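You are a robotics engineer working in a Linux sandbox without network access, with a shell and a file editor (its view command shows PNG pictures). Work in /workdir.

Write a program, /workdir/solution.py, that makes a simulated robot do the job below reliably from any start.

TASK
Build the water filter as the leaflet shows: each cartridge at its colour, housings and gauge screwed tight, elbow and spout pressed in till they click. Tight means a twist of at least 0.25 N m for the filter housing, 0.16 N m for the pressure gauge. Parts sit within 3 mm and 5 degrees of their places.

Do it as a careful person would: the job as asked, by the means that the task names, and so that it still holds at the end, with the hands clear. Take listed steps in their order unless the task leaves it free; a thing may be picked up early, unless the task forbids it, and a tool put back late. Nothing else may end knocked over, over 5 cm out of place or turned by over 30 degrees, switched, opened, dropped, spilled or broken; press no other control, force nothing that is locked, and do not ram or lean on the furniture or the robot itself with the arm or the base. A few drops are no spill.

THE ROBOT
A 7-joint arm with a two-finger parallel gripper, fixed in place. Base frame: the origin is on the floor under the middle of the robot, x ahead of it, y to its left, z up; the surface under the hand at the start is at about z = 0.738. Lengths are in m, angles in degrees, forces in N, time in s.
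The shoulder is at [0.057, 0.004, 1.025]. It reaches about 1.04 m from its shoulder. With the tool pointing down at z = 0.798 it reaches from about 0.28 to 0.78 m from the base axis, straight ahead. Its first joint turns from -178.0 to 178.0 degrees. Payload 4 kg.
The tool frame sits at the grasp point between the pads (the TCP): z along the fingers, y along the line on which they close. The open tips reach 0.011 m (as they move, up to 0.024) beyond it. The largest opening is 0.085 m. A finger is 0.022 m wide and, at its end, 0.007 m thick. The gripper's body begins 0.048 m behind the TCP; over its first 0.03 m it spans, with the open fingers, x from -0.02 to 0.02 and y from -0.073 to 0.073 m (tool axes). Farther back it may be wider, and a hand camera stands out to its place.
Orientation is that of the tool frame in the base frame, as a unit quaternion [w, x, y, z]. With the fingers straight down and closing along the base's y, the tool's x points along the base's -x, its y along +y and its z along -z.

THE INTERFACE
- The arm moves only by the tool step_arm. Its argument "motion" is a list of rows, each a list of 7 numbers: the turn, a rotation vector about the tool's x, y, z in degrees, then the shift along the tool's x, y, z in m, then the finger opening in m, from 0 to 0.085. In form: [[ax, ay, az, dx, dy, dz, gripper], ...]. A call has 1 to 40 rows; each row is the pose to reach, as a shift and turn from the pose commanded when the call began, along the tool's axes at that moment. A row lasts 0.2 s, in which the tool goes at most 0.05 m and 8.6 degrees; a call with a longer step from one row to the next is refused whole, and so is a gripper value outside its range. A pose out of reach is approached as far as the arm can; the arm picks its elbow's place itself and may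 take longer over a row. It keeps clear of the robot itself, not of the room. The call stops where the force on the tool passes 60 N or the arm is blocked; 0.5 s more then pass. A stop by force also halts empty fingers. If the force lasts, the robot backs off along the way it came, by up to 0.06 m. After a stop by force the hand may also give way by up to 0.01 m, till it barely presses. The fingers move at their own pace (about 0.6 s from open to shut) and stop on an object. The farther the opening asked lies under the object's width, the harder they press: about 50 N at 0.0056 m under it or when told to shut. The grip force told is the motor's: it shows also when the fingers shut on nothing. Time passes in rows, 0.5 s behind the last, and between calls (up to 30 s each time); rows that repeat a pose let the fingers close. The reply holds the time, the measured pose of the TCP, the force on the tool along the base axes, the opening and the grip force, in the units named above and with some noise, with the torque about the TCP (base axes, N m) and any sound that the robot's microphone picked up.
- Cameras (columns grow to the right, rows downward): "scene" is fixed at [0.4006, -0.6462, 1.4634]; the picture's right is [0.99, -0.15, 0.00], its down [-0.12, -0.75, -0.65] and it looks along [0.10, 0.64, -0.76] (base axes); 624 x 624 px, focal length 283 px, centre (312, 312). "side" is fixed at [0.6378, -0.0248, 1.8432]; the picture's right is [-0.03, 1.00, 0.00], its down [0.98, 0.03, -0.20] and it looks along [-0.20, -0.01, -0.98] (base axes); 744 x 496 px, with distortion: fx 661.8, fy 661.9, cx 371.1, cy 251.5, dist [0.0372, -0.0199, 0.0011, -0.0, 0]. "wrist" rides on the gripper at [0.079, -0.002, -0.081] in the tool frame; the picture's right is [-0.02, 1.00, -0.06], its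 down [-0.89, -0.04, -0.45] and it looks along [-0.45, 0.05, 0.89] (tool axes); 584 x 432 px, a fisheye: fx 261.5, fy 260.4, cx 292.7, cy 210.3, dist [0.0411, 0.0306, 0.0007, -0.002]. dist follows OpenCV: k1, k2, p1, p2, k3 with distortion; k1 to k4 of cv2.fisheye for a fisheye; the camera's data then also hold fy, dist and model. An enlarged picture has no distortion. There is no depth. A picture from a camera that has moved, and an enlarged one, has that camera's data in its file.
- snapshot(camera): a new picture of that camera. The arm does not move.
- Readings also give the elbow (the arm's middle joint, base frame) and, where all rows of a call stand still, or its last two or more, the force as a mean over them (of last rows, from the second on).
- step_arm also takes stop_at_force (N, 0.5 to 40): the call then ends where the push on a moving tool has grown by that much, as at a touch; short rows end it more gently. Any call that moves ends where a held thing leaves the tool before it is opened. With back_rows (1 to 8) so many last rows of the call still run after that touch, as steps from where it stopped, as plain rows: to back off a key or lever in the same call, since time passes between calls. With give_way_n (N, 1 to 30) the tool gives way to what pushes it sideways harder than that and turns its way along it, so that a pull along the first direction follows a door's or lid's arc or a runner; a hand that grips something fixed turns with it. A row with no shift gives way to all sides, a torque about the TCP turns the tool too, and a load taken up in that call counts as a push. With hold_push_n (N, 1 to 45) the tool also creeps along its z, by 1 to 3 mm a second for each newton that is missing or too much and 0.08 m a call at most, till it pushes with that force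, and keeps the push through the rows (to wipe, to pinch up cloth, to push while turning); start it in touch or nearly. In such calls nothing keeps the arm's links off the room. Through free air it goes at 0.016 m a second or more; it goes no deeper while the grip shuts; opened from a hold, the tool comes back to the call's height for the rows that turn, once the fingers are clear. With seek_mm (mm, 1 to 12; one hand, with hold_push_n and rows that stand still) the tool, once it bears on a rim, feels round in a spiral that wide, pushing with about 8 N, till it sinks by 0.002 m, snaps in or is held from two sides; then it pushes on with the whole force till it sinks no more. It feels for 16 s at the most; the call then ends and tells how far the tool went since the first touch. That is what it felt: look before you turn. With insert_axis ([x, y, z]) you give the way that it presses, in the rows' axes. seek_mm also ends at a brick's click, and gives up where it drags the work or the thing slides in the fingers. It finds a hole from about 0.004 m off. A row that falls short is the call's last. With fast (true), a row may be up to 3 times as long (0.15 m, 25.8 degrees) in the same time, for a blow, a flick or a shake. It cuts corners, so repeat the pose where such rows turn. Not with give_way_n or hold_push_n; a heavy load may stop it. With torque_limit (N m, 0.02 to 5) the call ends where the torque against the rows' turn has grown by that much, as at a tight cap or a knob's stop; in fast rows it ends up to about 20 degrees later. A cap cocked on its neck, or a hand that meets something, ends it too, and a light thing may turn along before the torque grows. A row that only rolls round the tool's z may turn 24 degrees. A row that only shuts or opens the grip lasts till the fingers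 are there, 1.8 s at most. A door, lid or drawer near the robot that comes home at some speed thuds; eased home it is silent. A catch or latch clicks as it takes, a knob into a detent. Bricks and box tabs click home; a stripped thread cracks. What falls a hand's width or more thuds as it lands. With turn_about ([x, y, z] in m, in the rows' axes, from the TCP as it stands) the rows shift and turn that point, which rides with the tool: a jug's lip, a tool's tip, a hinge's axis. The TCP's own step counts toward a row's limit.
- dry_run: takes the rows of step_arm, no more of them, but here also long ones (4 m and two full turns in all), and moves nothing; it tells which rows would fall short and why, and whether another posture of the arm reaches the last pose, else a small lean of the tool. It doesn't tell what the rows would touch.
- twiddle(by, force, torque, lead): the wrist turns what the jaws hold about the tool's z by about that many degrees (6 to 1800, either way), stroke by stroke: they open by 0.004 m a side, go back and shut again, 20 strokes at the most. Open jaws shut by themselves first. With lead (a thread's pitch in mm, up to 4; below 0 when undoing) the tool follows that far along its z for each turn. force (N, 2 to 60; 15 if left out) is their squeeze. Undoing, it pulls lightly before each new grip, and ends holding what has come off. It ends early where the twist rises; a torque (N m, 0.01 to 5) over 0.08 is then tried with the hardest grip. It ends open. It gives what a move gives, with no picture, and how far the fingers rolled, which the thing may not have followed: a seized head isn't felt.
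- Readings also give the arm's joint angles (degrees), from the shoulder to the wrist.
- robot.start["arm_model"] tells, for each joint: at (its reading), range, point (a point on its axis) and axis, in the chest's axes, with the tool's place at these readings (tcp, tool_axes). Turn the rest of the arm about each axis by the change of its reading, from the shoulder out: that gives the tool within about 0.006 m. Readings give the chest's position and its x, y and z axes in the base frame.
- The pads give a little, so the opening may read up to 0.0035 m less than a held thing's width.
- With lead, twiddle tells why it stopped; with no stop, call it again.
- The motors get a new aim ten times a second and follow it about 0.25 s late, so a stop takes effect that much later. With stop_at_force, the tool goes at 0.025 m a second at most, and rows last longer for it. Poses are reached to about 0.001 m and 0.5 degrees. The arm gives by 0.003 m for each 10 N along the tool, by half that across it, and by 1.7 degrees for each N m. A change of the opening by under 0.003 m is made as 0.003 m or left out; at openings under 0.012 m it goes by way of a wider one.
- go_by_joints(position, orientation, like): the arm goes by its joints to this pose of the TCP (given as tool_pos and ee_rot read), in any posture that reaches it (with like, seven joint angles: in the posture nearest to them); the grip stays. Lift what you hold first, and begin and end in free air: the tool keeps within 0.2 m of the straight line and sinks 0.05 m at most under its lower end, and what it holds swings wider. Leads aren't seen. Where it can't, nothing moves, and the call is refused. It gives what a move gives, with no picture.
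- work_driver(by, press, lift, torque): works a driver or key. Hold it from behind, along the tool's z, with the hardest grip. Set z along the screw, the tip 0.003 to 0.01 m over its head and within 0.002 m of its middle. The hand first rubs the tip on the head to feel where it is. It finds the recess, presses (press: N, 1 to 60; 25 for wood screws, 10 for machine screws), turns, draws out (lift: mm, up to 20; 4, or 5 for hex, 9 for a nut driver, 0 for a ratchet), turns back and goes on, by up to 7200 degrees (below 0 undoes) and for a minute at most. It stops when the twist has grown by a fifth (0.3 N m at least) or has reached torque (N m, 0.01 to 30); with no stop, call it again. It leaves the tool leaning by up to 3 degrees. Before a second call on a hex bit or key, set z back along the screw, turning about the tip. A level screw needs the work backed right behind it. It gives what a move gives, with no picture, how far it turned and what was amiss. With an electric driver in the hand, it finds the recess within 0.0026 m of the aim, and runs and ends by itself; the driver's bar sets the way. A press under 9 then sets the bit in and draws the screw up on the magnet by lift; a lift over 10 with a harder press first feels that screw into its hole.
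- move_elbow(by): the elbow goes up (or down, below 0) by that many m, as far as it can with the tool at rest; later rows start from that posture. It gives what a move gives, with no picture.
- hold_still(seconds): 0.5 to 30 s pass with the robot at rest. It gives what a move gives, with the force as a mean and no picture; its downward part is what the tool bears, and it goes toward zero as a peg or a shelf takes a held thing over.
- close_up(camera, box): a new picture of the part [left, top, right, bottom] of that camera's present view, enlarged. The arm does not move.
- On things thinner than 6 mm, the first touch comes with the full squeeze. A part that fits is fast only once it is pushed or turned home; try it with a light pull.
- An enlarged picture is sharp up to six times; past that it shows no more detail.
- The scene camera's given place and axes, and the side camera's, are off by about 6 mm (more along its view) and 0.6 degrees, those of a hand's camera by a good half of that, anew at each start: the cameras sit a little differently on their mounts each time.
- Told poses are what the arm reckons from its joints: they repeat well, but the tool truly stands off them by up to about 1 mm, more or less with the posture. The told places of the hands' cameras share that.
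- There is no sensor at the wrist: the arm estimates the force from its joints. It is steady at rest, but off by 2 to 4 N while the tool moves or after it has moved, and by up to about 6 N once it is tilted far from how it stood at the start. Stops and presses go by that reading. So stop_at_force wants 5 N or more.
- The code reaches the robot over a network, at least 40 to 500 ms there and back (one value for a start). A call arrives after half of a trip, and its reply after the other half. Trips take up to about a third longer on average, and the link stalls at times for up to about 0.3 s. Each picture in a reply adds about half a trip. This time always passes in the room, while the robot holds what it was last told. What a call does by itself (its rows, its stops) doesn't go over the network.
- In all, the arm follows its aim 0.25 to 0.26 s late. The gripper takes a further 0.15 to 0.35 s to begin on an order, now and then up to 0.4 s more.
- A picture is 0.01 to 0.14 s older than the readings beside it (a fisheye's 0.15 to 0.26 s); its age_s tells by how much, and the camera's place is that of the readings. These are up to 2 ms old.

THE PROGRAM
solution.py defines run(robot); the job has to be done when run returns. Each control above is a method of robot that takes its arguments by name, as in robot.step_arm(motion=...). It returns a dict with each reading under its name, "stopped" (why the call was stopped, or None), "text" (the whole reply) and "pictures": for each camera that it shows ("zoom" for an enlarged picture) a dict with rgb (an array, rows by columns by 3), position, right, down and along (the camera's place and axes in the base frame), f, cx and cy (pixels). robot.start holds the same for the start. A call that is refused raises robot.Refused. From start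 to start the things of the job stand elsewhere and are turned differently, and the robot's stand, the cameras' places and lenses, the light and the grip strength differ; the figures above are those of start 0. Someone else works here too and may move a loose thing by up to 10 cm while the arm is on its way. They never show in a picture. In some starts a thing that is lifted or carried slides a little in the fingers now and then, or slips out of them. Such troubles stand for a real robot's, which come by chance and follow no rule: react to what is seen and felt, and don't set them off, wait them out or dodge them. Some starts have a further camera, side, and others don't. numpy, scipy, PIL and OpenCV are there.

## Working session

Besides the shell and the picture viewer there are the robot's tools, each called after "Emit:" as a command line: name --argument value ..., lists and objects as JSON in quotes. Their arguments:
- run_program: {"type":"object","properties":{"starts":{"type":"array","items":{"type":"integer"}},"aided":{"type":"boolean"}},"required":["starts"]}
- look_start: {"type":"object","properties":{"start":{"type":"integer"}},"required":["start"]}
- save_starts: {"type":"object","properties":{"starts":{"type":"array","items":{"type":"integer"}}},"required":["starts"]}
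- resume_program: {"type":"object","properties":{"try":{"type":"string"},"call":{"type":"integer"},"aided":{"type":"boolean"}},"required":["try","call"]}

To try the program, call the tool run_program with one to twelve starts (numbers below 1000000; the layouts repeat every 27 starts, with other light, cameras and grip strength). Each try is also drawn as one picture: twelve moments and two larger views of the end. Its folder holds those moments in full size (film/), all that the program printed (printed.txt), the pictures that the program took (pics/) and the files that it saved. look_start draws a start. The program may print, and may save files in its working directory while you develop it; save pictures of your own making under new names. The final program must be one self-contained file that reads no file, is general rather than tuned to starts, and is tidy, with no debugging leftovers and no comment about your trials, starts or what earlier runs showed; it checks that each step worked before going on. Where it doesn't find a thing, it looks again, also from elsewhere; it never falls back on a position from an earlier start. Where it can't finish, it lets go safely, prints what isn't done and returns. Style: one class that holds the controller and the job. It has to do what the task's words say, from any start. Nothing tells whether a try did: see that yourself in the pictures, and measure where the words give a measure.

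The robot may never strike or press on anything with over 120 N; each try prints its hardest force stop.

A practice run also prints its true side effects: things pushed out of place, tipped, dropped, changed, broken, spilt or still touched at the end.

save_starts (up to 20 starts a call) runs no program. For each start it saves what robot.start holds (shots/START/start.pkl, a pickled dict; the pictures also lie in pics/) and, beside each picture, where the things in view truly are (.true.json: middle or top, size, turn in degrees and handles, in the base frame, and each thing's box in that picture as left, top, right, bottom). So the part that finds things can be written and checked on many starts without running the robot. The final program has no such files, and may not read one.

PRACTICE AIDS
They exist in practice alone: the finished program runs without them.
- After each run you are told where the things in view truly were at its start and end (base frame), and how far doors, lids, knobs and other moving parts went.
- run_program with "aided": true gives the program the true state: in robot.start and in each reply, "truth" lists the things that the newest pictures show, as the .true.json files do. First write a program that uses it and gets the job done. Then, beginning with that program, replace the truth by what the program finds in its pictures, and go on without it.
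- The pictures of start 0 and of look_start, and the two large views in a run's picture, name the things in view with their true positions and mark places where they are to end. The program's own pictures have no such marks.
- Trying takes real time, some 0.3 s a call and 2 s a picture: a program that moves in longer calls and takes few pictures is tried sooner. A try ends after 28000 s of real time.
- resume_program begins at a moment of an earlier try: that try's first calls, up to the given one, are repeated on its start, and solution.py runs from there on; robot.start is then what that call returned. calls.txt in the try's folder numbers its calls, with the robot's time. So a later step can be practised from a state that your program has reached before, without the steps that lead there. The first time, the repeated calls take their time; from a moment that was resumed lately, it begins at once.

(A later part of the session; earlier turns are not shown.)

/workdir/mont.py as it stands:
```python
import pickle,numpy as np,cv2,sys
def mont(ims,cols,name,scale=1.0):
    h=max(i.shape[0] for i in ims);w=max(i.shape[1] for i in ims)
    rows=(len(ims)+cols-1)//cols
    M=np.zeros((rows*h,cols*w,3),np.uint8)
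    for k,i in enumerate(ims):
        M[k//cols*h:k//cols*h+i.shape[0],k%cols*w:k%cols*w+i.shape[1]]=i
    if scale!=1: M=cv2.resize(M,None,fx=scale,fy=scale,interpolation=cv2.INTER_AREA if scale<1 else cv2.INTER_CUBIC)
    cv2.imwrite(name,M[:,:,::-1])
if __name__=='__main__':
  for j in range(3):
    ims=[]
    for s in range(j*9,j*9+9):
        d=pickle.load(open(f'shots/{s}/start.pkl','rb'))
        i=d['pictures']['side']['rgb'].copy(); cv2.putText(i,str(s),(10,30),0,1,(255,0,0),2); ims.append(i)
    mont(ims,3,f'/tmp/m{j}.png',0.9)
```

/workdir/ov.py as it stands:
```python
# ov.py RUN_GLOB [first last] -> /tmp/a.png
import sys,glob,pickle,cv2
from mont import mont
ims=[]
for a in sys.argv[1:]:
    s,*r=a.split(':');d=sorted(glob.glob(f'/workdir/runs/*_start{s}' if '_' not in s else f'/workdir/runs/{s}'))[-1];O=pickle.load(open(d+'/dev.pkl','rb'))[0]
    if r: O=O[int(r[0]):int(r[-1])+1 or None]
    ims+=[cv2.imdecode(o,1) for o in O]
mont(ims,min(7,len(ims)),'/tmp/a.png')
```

```bash
cd /workdir; ls -d runs/024*; df -h /workdir | tail -1; ./ev 49 47 | cut -c1-170; ./lg 49 | grep '#\|CONFIRM' | sed -n '5,22p' | sed 's/  */ /g' | cut -c1-140
```

```text
runs/024_start27
runs/024_start28
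runs/024_start29
runs/024_start34
runs/024_start35
runs/024_start37
runs/024_start42
runs/024_start43
runs/024_start44
runs/024_start45
runs/024_start47
runs/024_start49
/dev/vda        252G  4.0G   78G   5% /
#### 49
 115.8 ODD ring [368 552] 3s
 295.6 ODD ring [120 120] 1s
 295.6 SETBACK RuntimeError: the ring can't be gripped where it lies < f mount_next mount_next
 356.9 ODD ring [368 552] 3s
 393.5 SETBACK RuntimeError: the ring can't be gripped where it lies < f mount_next mount_next
 467.9 ODD ring [368 552] 4s
 509.9 SETBACK RuntimeError: the ring can't be gripped where it lies < f mount_next mount_next
 577.0 ODD ring [368 552] 3s
 619.5 SETBACK RuntimeError: the ring can't be gripped where it lies < f mount_next mount_next
 685.6 ODD ring [368 552] 3s
 723.3 SETBACK RuntimeError: the ring can't be gripped where it lies < f mount_next mount_next
 786.9 ODD ring [368 552] 3s
 824.8 SETBACK RuntimeError: the ring can't be gripped where it lies < f mount_next mount_next
 831.8 end cpu 283
#### 47
 98.5 ODD ring [368 552] 3s
 281.1 colour [-10.7 -6.9] [array([-0.3, -8.7], dtype=float32), array([-0.8, 2.1], dtype=float32), array([-10.0, -1.5], dtype=float32)]
 281.1 colour [ 0.2 -12.0] [array([-0.3, -8.7], dtype=float32), array([-0.8, 2.1], dtype=float32), array([-10.0, -1.5], dtype=float32)]
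 281.1 colour [-0.7 -0.8] [array([-0.3, -8.7], dtype=float32), array([-0.8, 2.1], dtype=float32), array([-10.0, -1.5], dtype=float32)]
 293.8 colour [ -0.4 -11.4] [array([-0.3, -8.7], dtype=float32), array([-0.8, 2.1], dtype=float32), array([-10.0, -1.5], dtype=float32)]
 324.9 colour [-10.7 -6.9] [array([-0.8, 2.1], dtype=float32), array([-10.0, -1.5], dtype=float32)]
 324.9 colour [-0.7 -0.8] [array([-0.8, 2.1], dtype=float32), array([-10.0, -1.5], dtype=float32)]
 335.3 colour [-9.6 -5.9] [array([-0.8, 2.1], dtype=float32), array([-10.0, -1.5], dtype=float32)]
 413.8 colour [-1.3 -1.8] [array([-0.8, 2.1], dtype=float32)]
 656.6 REFUSED go_by_joints it found no way there; nothing moved [49.8 34.4 0.0 78.6 61.5 79.1 69.4]
 978.0 REFUSED go_by_joints it found no way there; nothing moved [ -0.2 60.9 0.0 50.8 44.6 17.5 -55.6]
1035.4 REFUSED go_by_joints it found no way there; nothing moved [ 68.1 48.7 0.6 82.9 -38.1 18.6 47.3]
1138.0 SETBACK RuntimeError: the gauge doesn't go in < f mount_next mount_next put
1220.7 SETBACK RuntimeError: the gauge doesn't go in < f put
1630.0 #116 refit elbow sc 0.48 moved [-0.7 1.5 -0.1] [ 0.0 -0.0 0.0] err [2.1 0.7 1.0] tilt 0.0/0 yaw -116.0/-102.0
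1671.0 CONFIRM elbow (-128, -45.2) {'aside': 0.3, 'above': 1.0, 'lean': 0.1, 'turn': 12.4} False
1671.0 SETBACK RuntimeError: the elbow isn't home < f mount_next mount_next confirm confirm
1794.1 CONFIRM elbow (-128, -45.2) {'aside': 0.1, 'above': 1.8, 'lean': 0.0, 'turn': 12.5} False
1794.1 SETBACK RuntimeError: the elbow isn't home < f mount_next mount_next confirm confirm
1926.3 CONFIRM elbow (-128, -45.2) {'aside': 0.4, 'above': 2.1, 'lean': 0.2, 'turn': 12.5} False
1926.3 SETBACK RuntimeError: the elbow isn't home < f mount_next mount_next confirm confirm
2054.8 CONFIRM elbow (-128, -45.2) {'aside': 0.3, 'above': 1.9, 'lean': 0.2, 'turn': 12.4} False
2054.8 SETBACK RuntimeError: the elbow isn't home < f mount_next mount_next confirm confirm
2178.7 CONFIRM elbow (-128, -45.2) {'aside': 0.3, 'above': 2.4, 'lean': 0.2, 'turn': 12.6} False
2178.7 SETBACK RuntimeError: the elbow isn't home < f mount_next mount_next confirm confirm
2312.5 CONFIRM elbow (-128, -45.2) {'aside': 0.4, 'above': 2.5, 'lean': 0.3, 'turn': 12.4} False
2312.5 SETBACK RuntimeError: the elbow isn't home < f mount_next mount_next confirm confirm
2312.5 end cpu 318
 182.2 #5 load ring sc 0.77 moved [-0.1 -0.2 -0.2] [ 0.0 -0.3 0.2] err [ 1.0 -0.2 0.4] tilt 0.4/2
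 202.5 #6 exam ring sc 0.80 moved [ 0.3 -2.0 8.9] [ -0.0 -24.4 -23.3] err [ 0.4 -0.0 -0.7] tilt 24.2/22
 230.2 #8 exam ring sc 0.77 moved [ 1.0 -0.2 0.2] [-2.4 -0.5 0.4] err [-0.1 -0.1 -0.4] tilt 2.5/0
 230.2 CONFIRM ring (0, 35) {'aside': 0.9, 'above': 0.2, 'lean': 2.5, 'turn': 0.0} True
 241.2 #10 exam ring sc 0.87 moved [ 2.3 -2.9 -0.2] [ 1.3 -1.3 2.2] err [0.2 0.0 0.7] tilt 1.3/0
 247.5 #12 refit ring sc 0.88 moved [ 0.4 -0.2 -0.2] [-0.0 -0.0 0.0] err [ 0.6 -0.1 0.5] tilt 1.4/0
 258.2 #13 load ring sc 0.78 moved [ 1.5 0.2 -0.1] [-0.1 -0.4 -1.1] err [ 0.4 0.0 -0.2] tilt 1.7/1
 265.1 #14 refit base sc 0.80 moved [-0.1 0.4 -0.1] [0.0 0.0 0.0] err [ 0.1 0.5 -0.4] tilt 0.0/0 yaw -49.9/-50.0
 267.2 #15 load ring sc 0.67 moved [-7.5 -4.2 -3.1] [-19.5 -0.7 6.6] err [ 4.7 -1.4 5.6] tilt 19.5/24
 272.7 #16 refit base sc 0.79 moved [ 0.1 0.3 -0.3] [0.0 0.0 0.0] err [ 0.2 0.8 -0.7] tilt 0.0/0 yaw -49.8/-50.0
 274.7 #17 load ring sc 0.70 moved [-0.2 0.3 0.4] [-0.2 0.8 -0.0] err [ 0.9 -4.9 4.7] tilt 0.7/7
 295.6 #18 exam ring sc 0.87 moved [-3.8 8.5 12.3] [ -8.2 -27.2 -2.1] err [0.3 0.9 0.3] tilt 28.3/27
 393.5 #20 exam ring sc 0.86 moved [-0.3 -0.1 0.5] [-0.4 1.5 -1.2] err [0.1 0.9 0.1] tilt 28.2/27
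 509.9 #22 exam ring sc 0.84 moved [-0.4 -0.3 0.7] [1.5 1.5 1.3] err [0.1 0.8 0.2] tilt 28.4/27
 619.5 #24 exam ring sc 0.83 moved [-0.4 0.4 0.3] [ 0.4 -0.2 0.5] err [0.3 0.9 0.0] tilt 28.2/27
 723.3 #26 exam ring sc 0.84 moved [-0.7 0.0 0.4] [ 0.7 -0.8 1.0] err [ 0.1 0.9 -0.1] tilt 28.2/27
 824.8 #28 exam ring sc 0.84 moved [-0.6 -0.1 1.3] [ 1.3 -0.6 2.6] err [0.0 0.8 0.3] tilt 28.1/27
```

```bash
cd /workdir && ls runs/024_start28 runs/024_start29; ./lg 47 1560 1672 | grep -v 'go_b' | sed 's/STOP stopped in row/STOP/; s/the force on.*//' | cut -c1-150 | head -60; ./py ov.py 49:15:15 49:17:19 47:112:118
```

```text
runs/024_start28:
log.txt
pics
printed.txt
solution.py

runs/024_start29:
log.txt
pics
printed.txt
solution.py
1568.0 #111 refit base sc 0.74 moved [ 0.1 -1.1 0.0] [-0.0 0.0 -0.1] err [ 0.8 0.3 -0.3] tilt 0.0/0 yaw -116.0/-116.0
1569.6 #112 load elbow sc 0.78 moved [-0.1 -0.2 -0.0] [ 0.1 -0.2 -0.0] err [ 0.7 -0.5 0.4] tilt 0.1/1 yaw 87.2/87.0
1570.9 .step [-0.1 0.1 -0.2 0.1 0.8 0.6 0.0] p [530.4 286.4 844.2] F [ 2.2 -1.1 1.1] Tz 0.15 g 18.1 
1574.0 .step [ -0.0 -0.0 0.0 -32.9 -0.0 9.0 0.0] {'saf': 8} p [530.2 286.9 812.5] F [-0.7 -3.4 4.3] Tz 0.41 g 18.1 
1574.9 .step [-0.0 -0.0 0.0 2.5 0.0 -0.7 0.0] p [530.3 286.9 812.6] F [ 0.6 -2.7 0.8] Tz 0.38 g 18.1 
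1576.2 .step [ 0.0 0.0 0.0 0.0 0.0 0.0 28.1] p [530.3 286.9 812.5] F [ 1.2 -2.3 0.2] Tz 0.32 g 28.3 
1577.9 .step [ -0.0 -0.0 0.0 0.0 0.0 -45.0 28.1] p [487.3 294.7 824.6] F [3.1 0.8 1.0] Tz -0.26 g 28.3 
1592.0 #113 exam elbow sc 0.90 moved [-4.3 1.8 0.9] [ 0.2 -0.2 -19.6] err [0.0 0.6 1.3] tilt 0.2/0 yaw 67.6/68.0
1592.0 twist elbow [ 176.4 -183.6] 176 cost 5.1 (3, 180) [32 57 0 46 3 90 12] 1.5s
1596.3 .step [ 0.0 0.0 0.0 0.0 0.0 0.0 30.0] p [504.3 287.3 974.0] F [ 3.1 -0.2 -0.4] Tz -0.13 g 28.3 
1599.7 #115 refit elbow sc 0.82 moved [ 0.7 1.0 -0.2] [-0.0 0.1 -0.4] err [0.8 1.6 1.1] tilt 0.2/0 yaw 67.2/68.0
1601.5 .step [ 0.1 -0.1 0.4 1.3 -0.0 4.8 24.8] p [561.8 298.6 868.5] F [ 3.9 0.7 -0.6] Tz 0.11 g 24.3 
1604.8 .step [ 0.0 0.0 0.0 0.0 -0.0 40.0 24.8] {'saf': 8} p [554.5 291.1 829.3] F [ 2.1 0.0 -1.1] Tz 0.0 g 24.3 
1606.1 .step [0.0 0.0 0.0 0.0 0.0 0.0 0.0] p [554.5 290.8 830.2] F [ 2.5 0.5 -0.5] Tz -0.08 g 18.4 
1607.6 .step [ -7.9 -0.0 -28.7 -2.8 -3.3 0.8 0.0] p [549.8 293.3 830.4] F [2.2 3.4 2.0] Tz -0.16 g 18.4 
1609.1 .step [ -7.7 -0.1 -28.2 -2.7 -3.6 1.1 0.0] p [544.4 293.3 830.4] F [0.4 6.6 1.3] Tz -0.16 g 18.4 
1610.8 .step [ -7.2 -0.2 -28.4 -2.9 -3.3 1.1 0.0] p [540.4 290.8 830.4] F [-0.4 5.5 0.5] Tz -0.09 g 18.4 
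1612.3 .step [ -7.6 -0.3 -27.9 -2.9 -3.8 1.1 0.0] p [537.9 286.4 830.1] F [-2.1 5.3 1.5] Tz 0.11 g 18.4 
1613.8 .step [ -7.5 -0.1 -28.4 -2.9 -3.8 0.8 0.0] p [537.7 281.7 830.0] F [-6.0 3.5 5.1] Tz 0.24 g 18.4 
1615.3 .step [ -7.6 -0.0 -28.4 -1.0 -4.0 0.3 0.0] p [540.7 277.4 830.5] F [-5.7 4.6 4.7] Tz 0.03 g 18.4 
1617.0 .step [ 0.0 0.0 0.0 0.0 0.0 0.0 28.4] p [540.5 277.4 830.5] F [ 2.1 1.1 -0.1] Tz -0.07 g 28.9 
1618.7 .step [ -0.0 0.0 -0.0 0.0 0.0 -45.0 28.4] p [537.1 265.1 872.3] F [ 1.1 0.2 -0.4] Tz -0.24 g 28.9 
1618.7 twist elbow [ 0.0 -360.0] 0 cost 0.5 (2, 0) [29 42 0 75 0 61 56] 1.3s
1621.5 .step [ 0.0 0.0 0.0 0.0 0.0 0.0 31.8] p [537.0 265.4 872.0] F [ 1.1 0.3 -0.3] Tz -0.26 g 31.5 
1630.0 #116 refit elbow sc 0.48 moved [-0.7 1.5 -0.1] [ 0.0 -0.0 0.0] err [2.1 0.7 1.0] tilt 0.0/0 yaw -116.0/-102.0
1631.3 .step [-0.0 -0.0 -0.0 1.4 -0.8 5.1 31.8] p [546.3 280.9 870.1] F [ 1.8 0.1 -1.4] Tz 0.08 g 31.5 
1634.6 .step [ 0.0 -0.0 -0.0 0.0 0.0 40.0 31.8] {'saf': 8} p [546.3 281.2 830.4] F [1.6 0.3 0.3] Tz -0.08 g 31.5 
1635.9 .step [0.0 0.0 0.0 0.0 0.0 0.0 0.0] p [546.6 281.2 830.3] F [ 3.2 -0.3 0.5] Tz -0.12 g 18.4 
1636.8 .step [ 0.0 0.0 0.0 -1.4 0.8 0.0 0.0] p [546.7 280.8 830.4] F [2.1 2.5 0.6] Tz -0.1 g 18.1 
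1638.9 .step [ 0.0 0.0 0.0 -0.0 0.0 2.0 0.0] p [547.0 280.8 830.3] F [1.1 2.8 3.3] Tz -0.11 g 18.1 
1639.8 .step [ 0.0 0.0 0.0 -0.0 -0.1 2.0 0.0] p [547.0 280.8 830.2] F [1.3 1.9 6.5] Tz -0.09 g 18.1 
1640.7 .step [ 0.0 0.0 0.0 -0.1 -0.0 2.0 0.0] p [547.1 280.8 830.1] F [0.3 1.6 9.7] Tz -0.1 g 18.1 
1641.7 .step [ 0.0 0.0 0.0 -0.2 -0.1 2.0 0.0] p [547.0 280.7 830.1] F [ 0.2 2.2 12.4] Tz -0.09 g 18.1 
1642.6 .step [ 0.0 0.0 0.0 -0.1 -0.2 2.0 0.0] p [547.1 280.7 830.0] F [-0.7 1.7 15.7] Tz -0.09 g 18.1 
1643.5 .step [ 0.0 0.0 0.0 -0.1 -0.2 2.0 0.0] p [547.2 280.7 830.0] F [-1.7 1.2 18.8] Tz -0.09 g 18.1 
1644.4 .step [ 0.0 0.0 0.0 -0.2 -0.3 2.0 0.0] p [547.2 280.7 829.9] F [-2.7 0.6 22.0] Tz -0.09 g 18.1 
1645.3 .step [ 0.0 0.0 0.0 -0.3 -0.4 2.0 0.0] p [547.1 280.7 829.9] F [-1.9 1.0 24.7] Tz -0.08 g 18.1 
1646.4 .step [ 0.0 0.0 0.0 -0.2 -0.4 2.0 0.0] p [547.1 280.6 829.9] F [-2.6 0.5 27.2] Tz -0.08 g 18.1 
1647.3 .step [ 0.0 0.0 0.0 -0.3 -0.4 2.0 0.0] p [547.2 280.6 829.8] F [-3.0 0.2 29.2] Tz -0.06 g 18.1 
1648.2 .step [ 0.0 0.0 0.0 -0.3 -0.5 2.0 0.0] p [547.2 280.6 829.8] F [-3.0 -0.5 32.1] Tz -0.09 g 18.1 
1649.1 .step [ 0.0 0.0 0.0 -0.4 -0.5 2.0 0.0] p [547.3 280.7 829.5] F [-3.7 0.0 35.0] Tz -0.07 g 18.1 
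1650.0 .step [ 0.0 0.0 0.0 -0.3 -0.5 2.0 0.0] p [547.3 280.7 829.4] F [-3.4 -0.8 37.8] Tz -0.06 g 18.1 
1651.1 .step [ 0.0 0.0 0.0 -0.4 -0.5 2.0 0.0] p [547.3 280.8 829.0] F [-3.0 -0.8 40.5] Tz -0.09 g 18.1 
1652.0 .step [ 0.0 0.0 0.0 -0.4 -0.5 2.0 0.0] p [547.2 280.9 827.7] F [-3.3 -0.7 41.2] Tz -0.05 g 18.1 
1653.0 .step [ 0.0 0.0 0.0 -0.4 -0.5 1.2 0.0] p [547.1 280.9 827.6] F [-2.9 0.2 41.6] Tz -0.05 g 18.1 
1653.9 .step [ 0.0 0.0 0.0 -0.3 -0.4 1.2 0.0] p [546.9 280.9 826.4] F [-3.0 0.2 42.3] Tz 0.0 g 18.1 HEARD snap 
1655.2 .step [ -1.1 1.2 -0.0 4.2 5.7 -28.4 0.0] p [547.1 280.9 826.4] F [1.7 3.1 0.2] Tz 0.15 g 18.1 
1656.5 .step [ 0.0 0.0 0.0 0.0 0.0 0.0 28.1] p [547.6 279.5 826.2] F [ 2.7 0.6 -0.2] Tz -0.08 g 28.9 
1658.2 .step [ -0.0 0.0 0.0 0.0 0.0 -45.0 28.1] p [546.4 278.7 871.3] F [ 1.4 -1.0 -1.0] Tz -0.01 g 28.9 
1667.9 #117 exam elbow sc 0.92 moved [-2.2 1.8 1.1] [ 0.0 -0.1 12.5] err [0.5 1.0 0.3] tilt 0.1/0 yaw -103.5/-104.0
1671.0 #119 refit base sc 0.71 moved [0.0 1.1 0.0] [-0.0 -0.0 0.0] err [-0.1 1.5 -0.2] tilt 0.0/0 yaw -116.0/-116.0
1671.0 CONFIRM elbow (-128, -45.2) {'aside': 0.3, 'above': 1.0, 'lean': 0.1, 'turn': 12.4} False
1671.0 SETBACK RuntimeError: the elbow isn't home < f mount_next mount_next confirm confirm
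```

View /tmp/a.png

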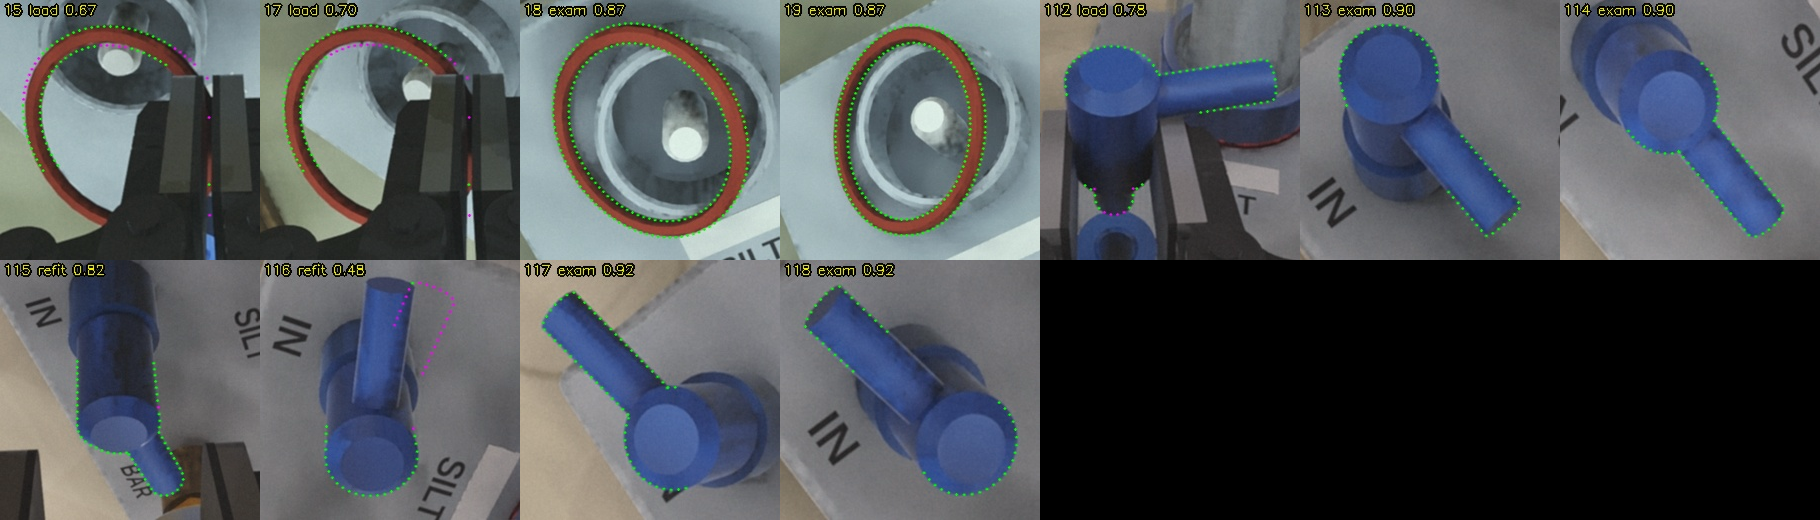

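```bash
cd /workdir && sed -i 's/ twist /\ twist \\| colour \\|ODD ring/' ev && sed -i 's/s\/build mount_next mount_next\/\//s\/f mount_next mount_next\/\/; s\/RuntimeError: \/\/; s\/go_by_joints it found no way there; nothing moved\/\//' ev && ./ev 27 34 42 43 44 | cut -c1-150; for s in 28 29 35 37 45; do echo "## $s: $(tail -1 runs/024_start$s/log.txt | sed 's/  */ /g' | cut -c1-100) $(ls runs/024_start$s/pics | wc -l) $(stat -c %y runs/024_start$s/log.txt | cut -c12-19)"; done
```

```text
#### 27
 766.1 SETBACK the housing slipped out of the fingers <  take move step note
 767.6 SETBACK a move was stopped: the held thing left the tool; the commanded pose is now the measured one < f let_go travel swing
1078.6 REFUSED  [-32.6 41.5 -0.0 95.9 -70.5 86.7 -41.4]
1083.3 SETBACK the housing slipped out of the fingers < swing f call _answer  put hover travel swing swing note
1204.2 REFUSED  [-30.4 42.3 -0.0 83.3 37.4 11.0 -56.3]
1436.4 #94 refit gauge sc 0.51 moved [ 1.1 -0.1 -0.0] [0.0 0.0 0.0] err [ 1.1 -0.8 0.7] tilt 0.4/0
1550.0 ODD gauge [120 120] 1s
1550.0 #95 exam gauge sc 0.54 moved [0.2 0.7 1.3] [ 0.3 1.6 -0.7] err [0.6 0.1 1.2] tilt 1.6/0
1825.8 end cpu 252
#### 34
 508.9 #54 load housing sc 0.54 moved [ 0.2 -1.1 -0.3] [0.3 1.9 0.3] err [-1.3 2.3 -0.3] tilt 1.8/1
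 667.0 #64 FAILED base sc 0.08 moved [0.0 0.0 0.0] [-0.0 0.0 0.0] err [-1.0 -0.5 1.2] tilt 0.1/0 yaw -4.6/-5.0
 704.2 #65 FAILED base sc 0.09 moved [0.0 0.0 0.0] [-0.0 -0.0 0.0] err [-0.4 -0.6 0.9] tilt 0.0/0 yaw -4.6/-5.0
 742.5 #66 FAILED base sc 0.08 moved [0.0 0.0 0.0] [0.0 0.0 0.0] err [-0.5 -0.7 0.9] tilt 0.0/0 yaw -4.6/-5.0
 779.5 #67 FAILED base sc 0.10 moved [0.0 0.0 0.0] [-0.0 -0.0 0.0] err [-0.6 -0.7 1.1] tilt 0.1/0 yaw -4.6/-5.0
 801.9 SETBACK the housing can't be put down as it is held <  put hover
 814.9 #68 load housing sc 0.45 moved [ 0.2 -0.5 -0.6] [0.6 0.4 0.1] err [-0.3 -0.4 0.6] tilt 0.6/1
 930.1 #74 refit housing sc 0.45 moved [-2.2 0.6 -0.0] [-0.0 -0.1 -0.2] err [-3.2 -0.3 1.1] tilt 0.2/0
1100.3 #87 refit base sc 0.40 moved [ 1.9 -1.1 -0.3] [-0.0 0.0 0.7] err [ 1.1 -2.2 0.8] tilt 0.1/0 yaw -3.8/-5.0
1228.7 ODD gauge [124 120] 1s
1228.7 #94 exam gauge sc 0.54 moved [ 0.1 0.5 -0.5] [ 2.8 -0.7 1.7] err [-0.9 0.0 1.6] tilt 0.1/0
1394.8 ODD gauge [124 120] 1s
1394.8 #102 exam gauge sc 0.52 moved [-0.1 0.8 1.0] [ 1.4 0.9 -2.0] err [ 0.2 -0.1 1.5] tilt 1.7/0
1440.2 REFUSED  [-34.9 32.9 -0.0 92.8 64.8 22.6 -21.2]
1638.2 end cpu 237
#### 42
1494.4 REFUSED  [ 35.0 44.8 0.0 80.4 -55.9 7.7 39.9]
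1764.9 end cpu 192
#### 43
 728.7 #62 FAILED base sc 0.18 moved [0.0 0.0 0.0] [-0.0 0.0 -0.0] err [-0.3 -0.3 -0.1] tilt 0.0/0 yaw -9.1/-9.0
 765.8 #63 FAILED base sc 0.22 moved [0.0 0.0 0.0] [ 0.0 -0.0 0.0] err [ 0.3 0.0 -0.4] tilt 0.0/0 yaw -9.1/-9.0
 803.0 #64 FAILED base sc 0.25 moved [0.0 0.0 0.0] [-0.0 -0.0 0.0] err [ 0.5 -0.1 -0.4] tilt 0.0/0 yaw -9.1/-9.0
 839.8 #65 FAILED base sc 0.26 moved [0.0 0.0 0.0] [-0.0 -0.0 -0.0] err [ 0.4 -0.0 -0.4] tilt 0.0/0 yaw -9.0/-9.0
 862.6 SETBACK the housing can't be put down as it is held <  put hover
 964.5 ODD housing [368 552] 6s
1202.8 SETBACK a move was stopped: the arm was blocked; the commanded pose is now the measured one <  put hover travel swing
1556.6 #108 refit gauge sc 0.47 moved [-0.0 -0.4 0.1] [-0.0 0.0 0.0] err [-0.2 -0.3 -0.3] tilt 0.2/0
1685.5 ODD gauge [120 120] 1s
1685.5 #109 exam gauge sc 0.53 moved [0.3 0.5 1.6] [0.2 0.2 0.6] err [ 0.2 -0.1 1.2] tilt 0.3/0
1729.0 REFUSED  [ 46.8 15.1 -0.0 119.3 -124.6 -60.2 56.0]
1729.0 REFUSED  [ 20.4 23.5 -0.7 106.1 -98.0 -19.1 35.6]
1977.4 end cpu 258
#### 44
 174.8 SETBACK the ring slipped out of the fingers <  put hover travel swing note
 431.6 #24 NOTFOUND ring sc 0.03 moved [0.0 0.0 0.0] [-0.0 0.0 0.0] err [-54.4 71.8 -33.4] tilt 1.9/0
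 431.6 SETBACK the ring isn't where it was seen <  examine examine
 549.4 #26 exam ring sc 0.52 moved [-31.5 -2.9 -2.3] [ 98.8 -8.1 -47.6] err [ 590.1 -831.9 6.3] tilt 57.0/0
 549.4 SETBACK the ring can't be gripped where it lies < 
 721.4 REFUSED  [102.7 11.8 -0.0 128.0 42.4 28.8 -53.6]
 725.5 REFUSED  [102.7 11.8 -0.0 128.0 42.4 28.8 -53.6]
 725.5 REFUSED  [ 97.1 17.2 -1.0 115.6 32.4 40.7 -40.5]
 725.5 SETBACK a move was refused: it found no way there; nothing moved < swing f call _answer swing f call _answer swing f call _answer f travel swin
 725.5 REFUSED  [126.3 44.4 0.0 93.2 42.4 76.3 -61.6]
 725.5 REFUSED  [108.9 33.5 -0.9 98.2 32.4 64.4 -44.5]
 725.5 REFUSED  [100.1 28.0 -1.4 100.7 27.4 58.4 -35.9]
 725.5 SETBACK a move was refused: it found no way there; nothing moved < swing f call _answer swing f call _answer swing f call _answer f travel swin
 875.9 REFUSED  [ 40.1 48.4 0.0 51.5 -11.4 89.7 -48.0]
 957.5 REFUSED  [ 41.8 27.0 0.0 91.9 -90.4 2.5 -6.2]
 961.3 REFUSED  [ 41.8 27.0 0.0 91.9 -90.4 2.5 -6.2]
 966.5 REFUSED  [ 29.2 37.1 -0.0 75.4 -40.6 87.8 -59.1]
 966.5 REFUSED  [ 35.4 32.1 -0.3 83.7 -65.7 45.0 -32.4]
1360.8 #82 FAILED base sc 0.28 moved [0.0 0.0 0.0] [-0.0 -0.0 -0.0] err [ 0.3 -0.6 0.0] tilt 0.1/0 yaw 7.1/7.0
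1399.3 #83 FAILED base sc 0.16 moved [0.0 0.0 0.0] [ 0.0 0.0 -0.0] err [ 0.4 -0.9 -0.9] tilt 0.1/0 yaw 7.1/7.0
1455.5 #84 FAILED base sc 0.18 moved [0.0 0.0 0.0] [-0.0 -0.0 -0.0] err [ 0.5 -0.8 -1.3] tilt 0.1/0 yaw 7.2/7.0
1494.7 #85 FAILED base sc 0.23 moved [0.0 0.0 0.0] [ 0.0 -0.0 -0.0] err [ 0.3 -0.9 -1.2] tilt 0.1/0 yaw 7.3/7.0
1535.0 SETBACK the housing can't be put down as it is held <  put hover
2126.5 REFUSED  [ 111.4 35.5 0.0 119.6 -117.6 -100.7 21.7]
2130.5 REFUSED  [ 111.4 35.5 0.0 119.6 -117.6 -100.7 21.7]
2133.2 REFUSED  [ 111.4 35.5 0.0 119.6 -117.6 -100.7 21.7]
2133.2 SETBACK a move was refused: it found no way there; nothing moved < swing f call _answer swing f call _answer swing f call _answer  put hover tr
2297.3 REFUSED  [ 50.9 18.1 -0.0 120.6 -81.6 1.2 73.9]
2315.8 #123 refit base sc 0.52 moved [ 0.8 -0.1 -0.0] [-0.0 -0.0 0.0] err [ 1.0 -0.8 -0.9] tilt 0.1/0 yaw 7.1/7.0
2571.0 end cpu 326
## 28:  444.7 colour [-0.7 -2.3] [array([-0.3, 2.4], dtype=float32)] 126 18:22:01
## 29:  445.6 .go_b [-23 1 3 96 0 69 0] p [ 411.7 -169.9 1097.2] F [ 1.4 -0.6 -0.9] Tz -0.01 g 85.3  120 18:30:49
## 35:  384.5 .go_b [ 74 58 0 45 35 83 -26] p [407.3 570.0 926.0] F [-1.5 -2.2 -0.9] Tz 0.01 g 46.8  108 18:22:32
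## 37:  418.8 .go_b [ 0 1 15 98 0 68 1] p [ 436.8 -97.1 1089.5] F [ 1.1 1.8 -0.7] Tz 0.01 g 85.1  122 18:22:01
## 45:  425.8 .step [ -0.1 0.1 0.1 -0.1 0.1 -35.5 0.0] p [421.0 569.1 878.7] F [ 0.7 1.9 -0.6] Tz -0.14 g 3 116 18:23:29
```

```bash
cd /workdir && ls && wc -l src/*.py && cat mk && ls tries* 2>/dev/null | tail -30
```

```text
data.py
dev
dv.py
ed.py
ev
lg
mk
mont.py
ov.py
pics
pr.sh
py
runs
shots
show.py
solution.py
src
start0
tr.py
  198 src/a_shapes.py
  318 src/b_vision.py
  170 src/c_plan.py
  825 src/d_job.py
 1511 total
#!/bin/bash
# ./mk            -> final ; ./mk dev 'MAXSET=2;STOP="cartridge";SKIP=()'
cd /workdir; cat src/[a-d]_*.py > solution.py
if [ "$1" = dev ]; then cat dev/tail.py >> solution.py; echo "MAXSET=99;STOP=None;SKIP=()" >> solution.py; echo "$2" >> solution.py; fi
python -c "import ast;ast.parse(open('solution.py').read())"
```

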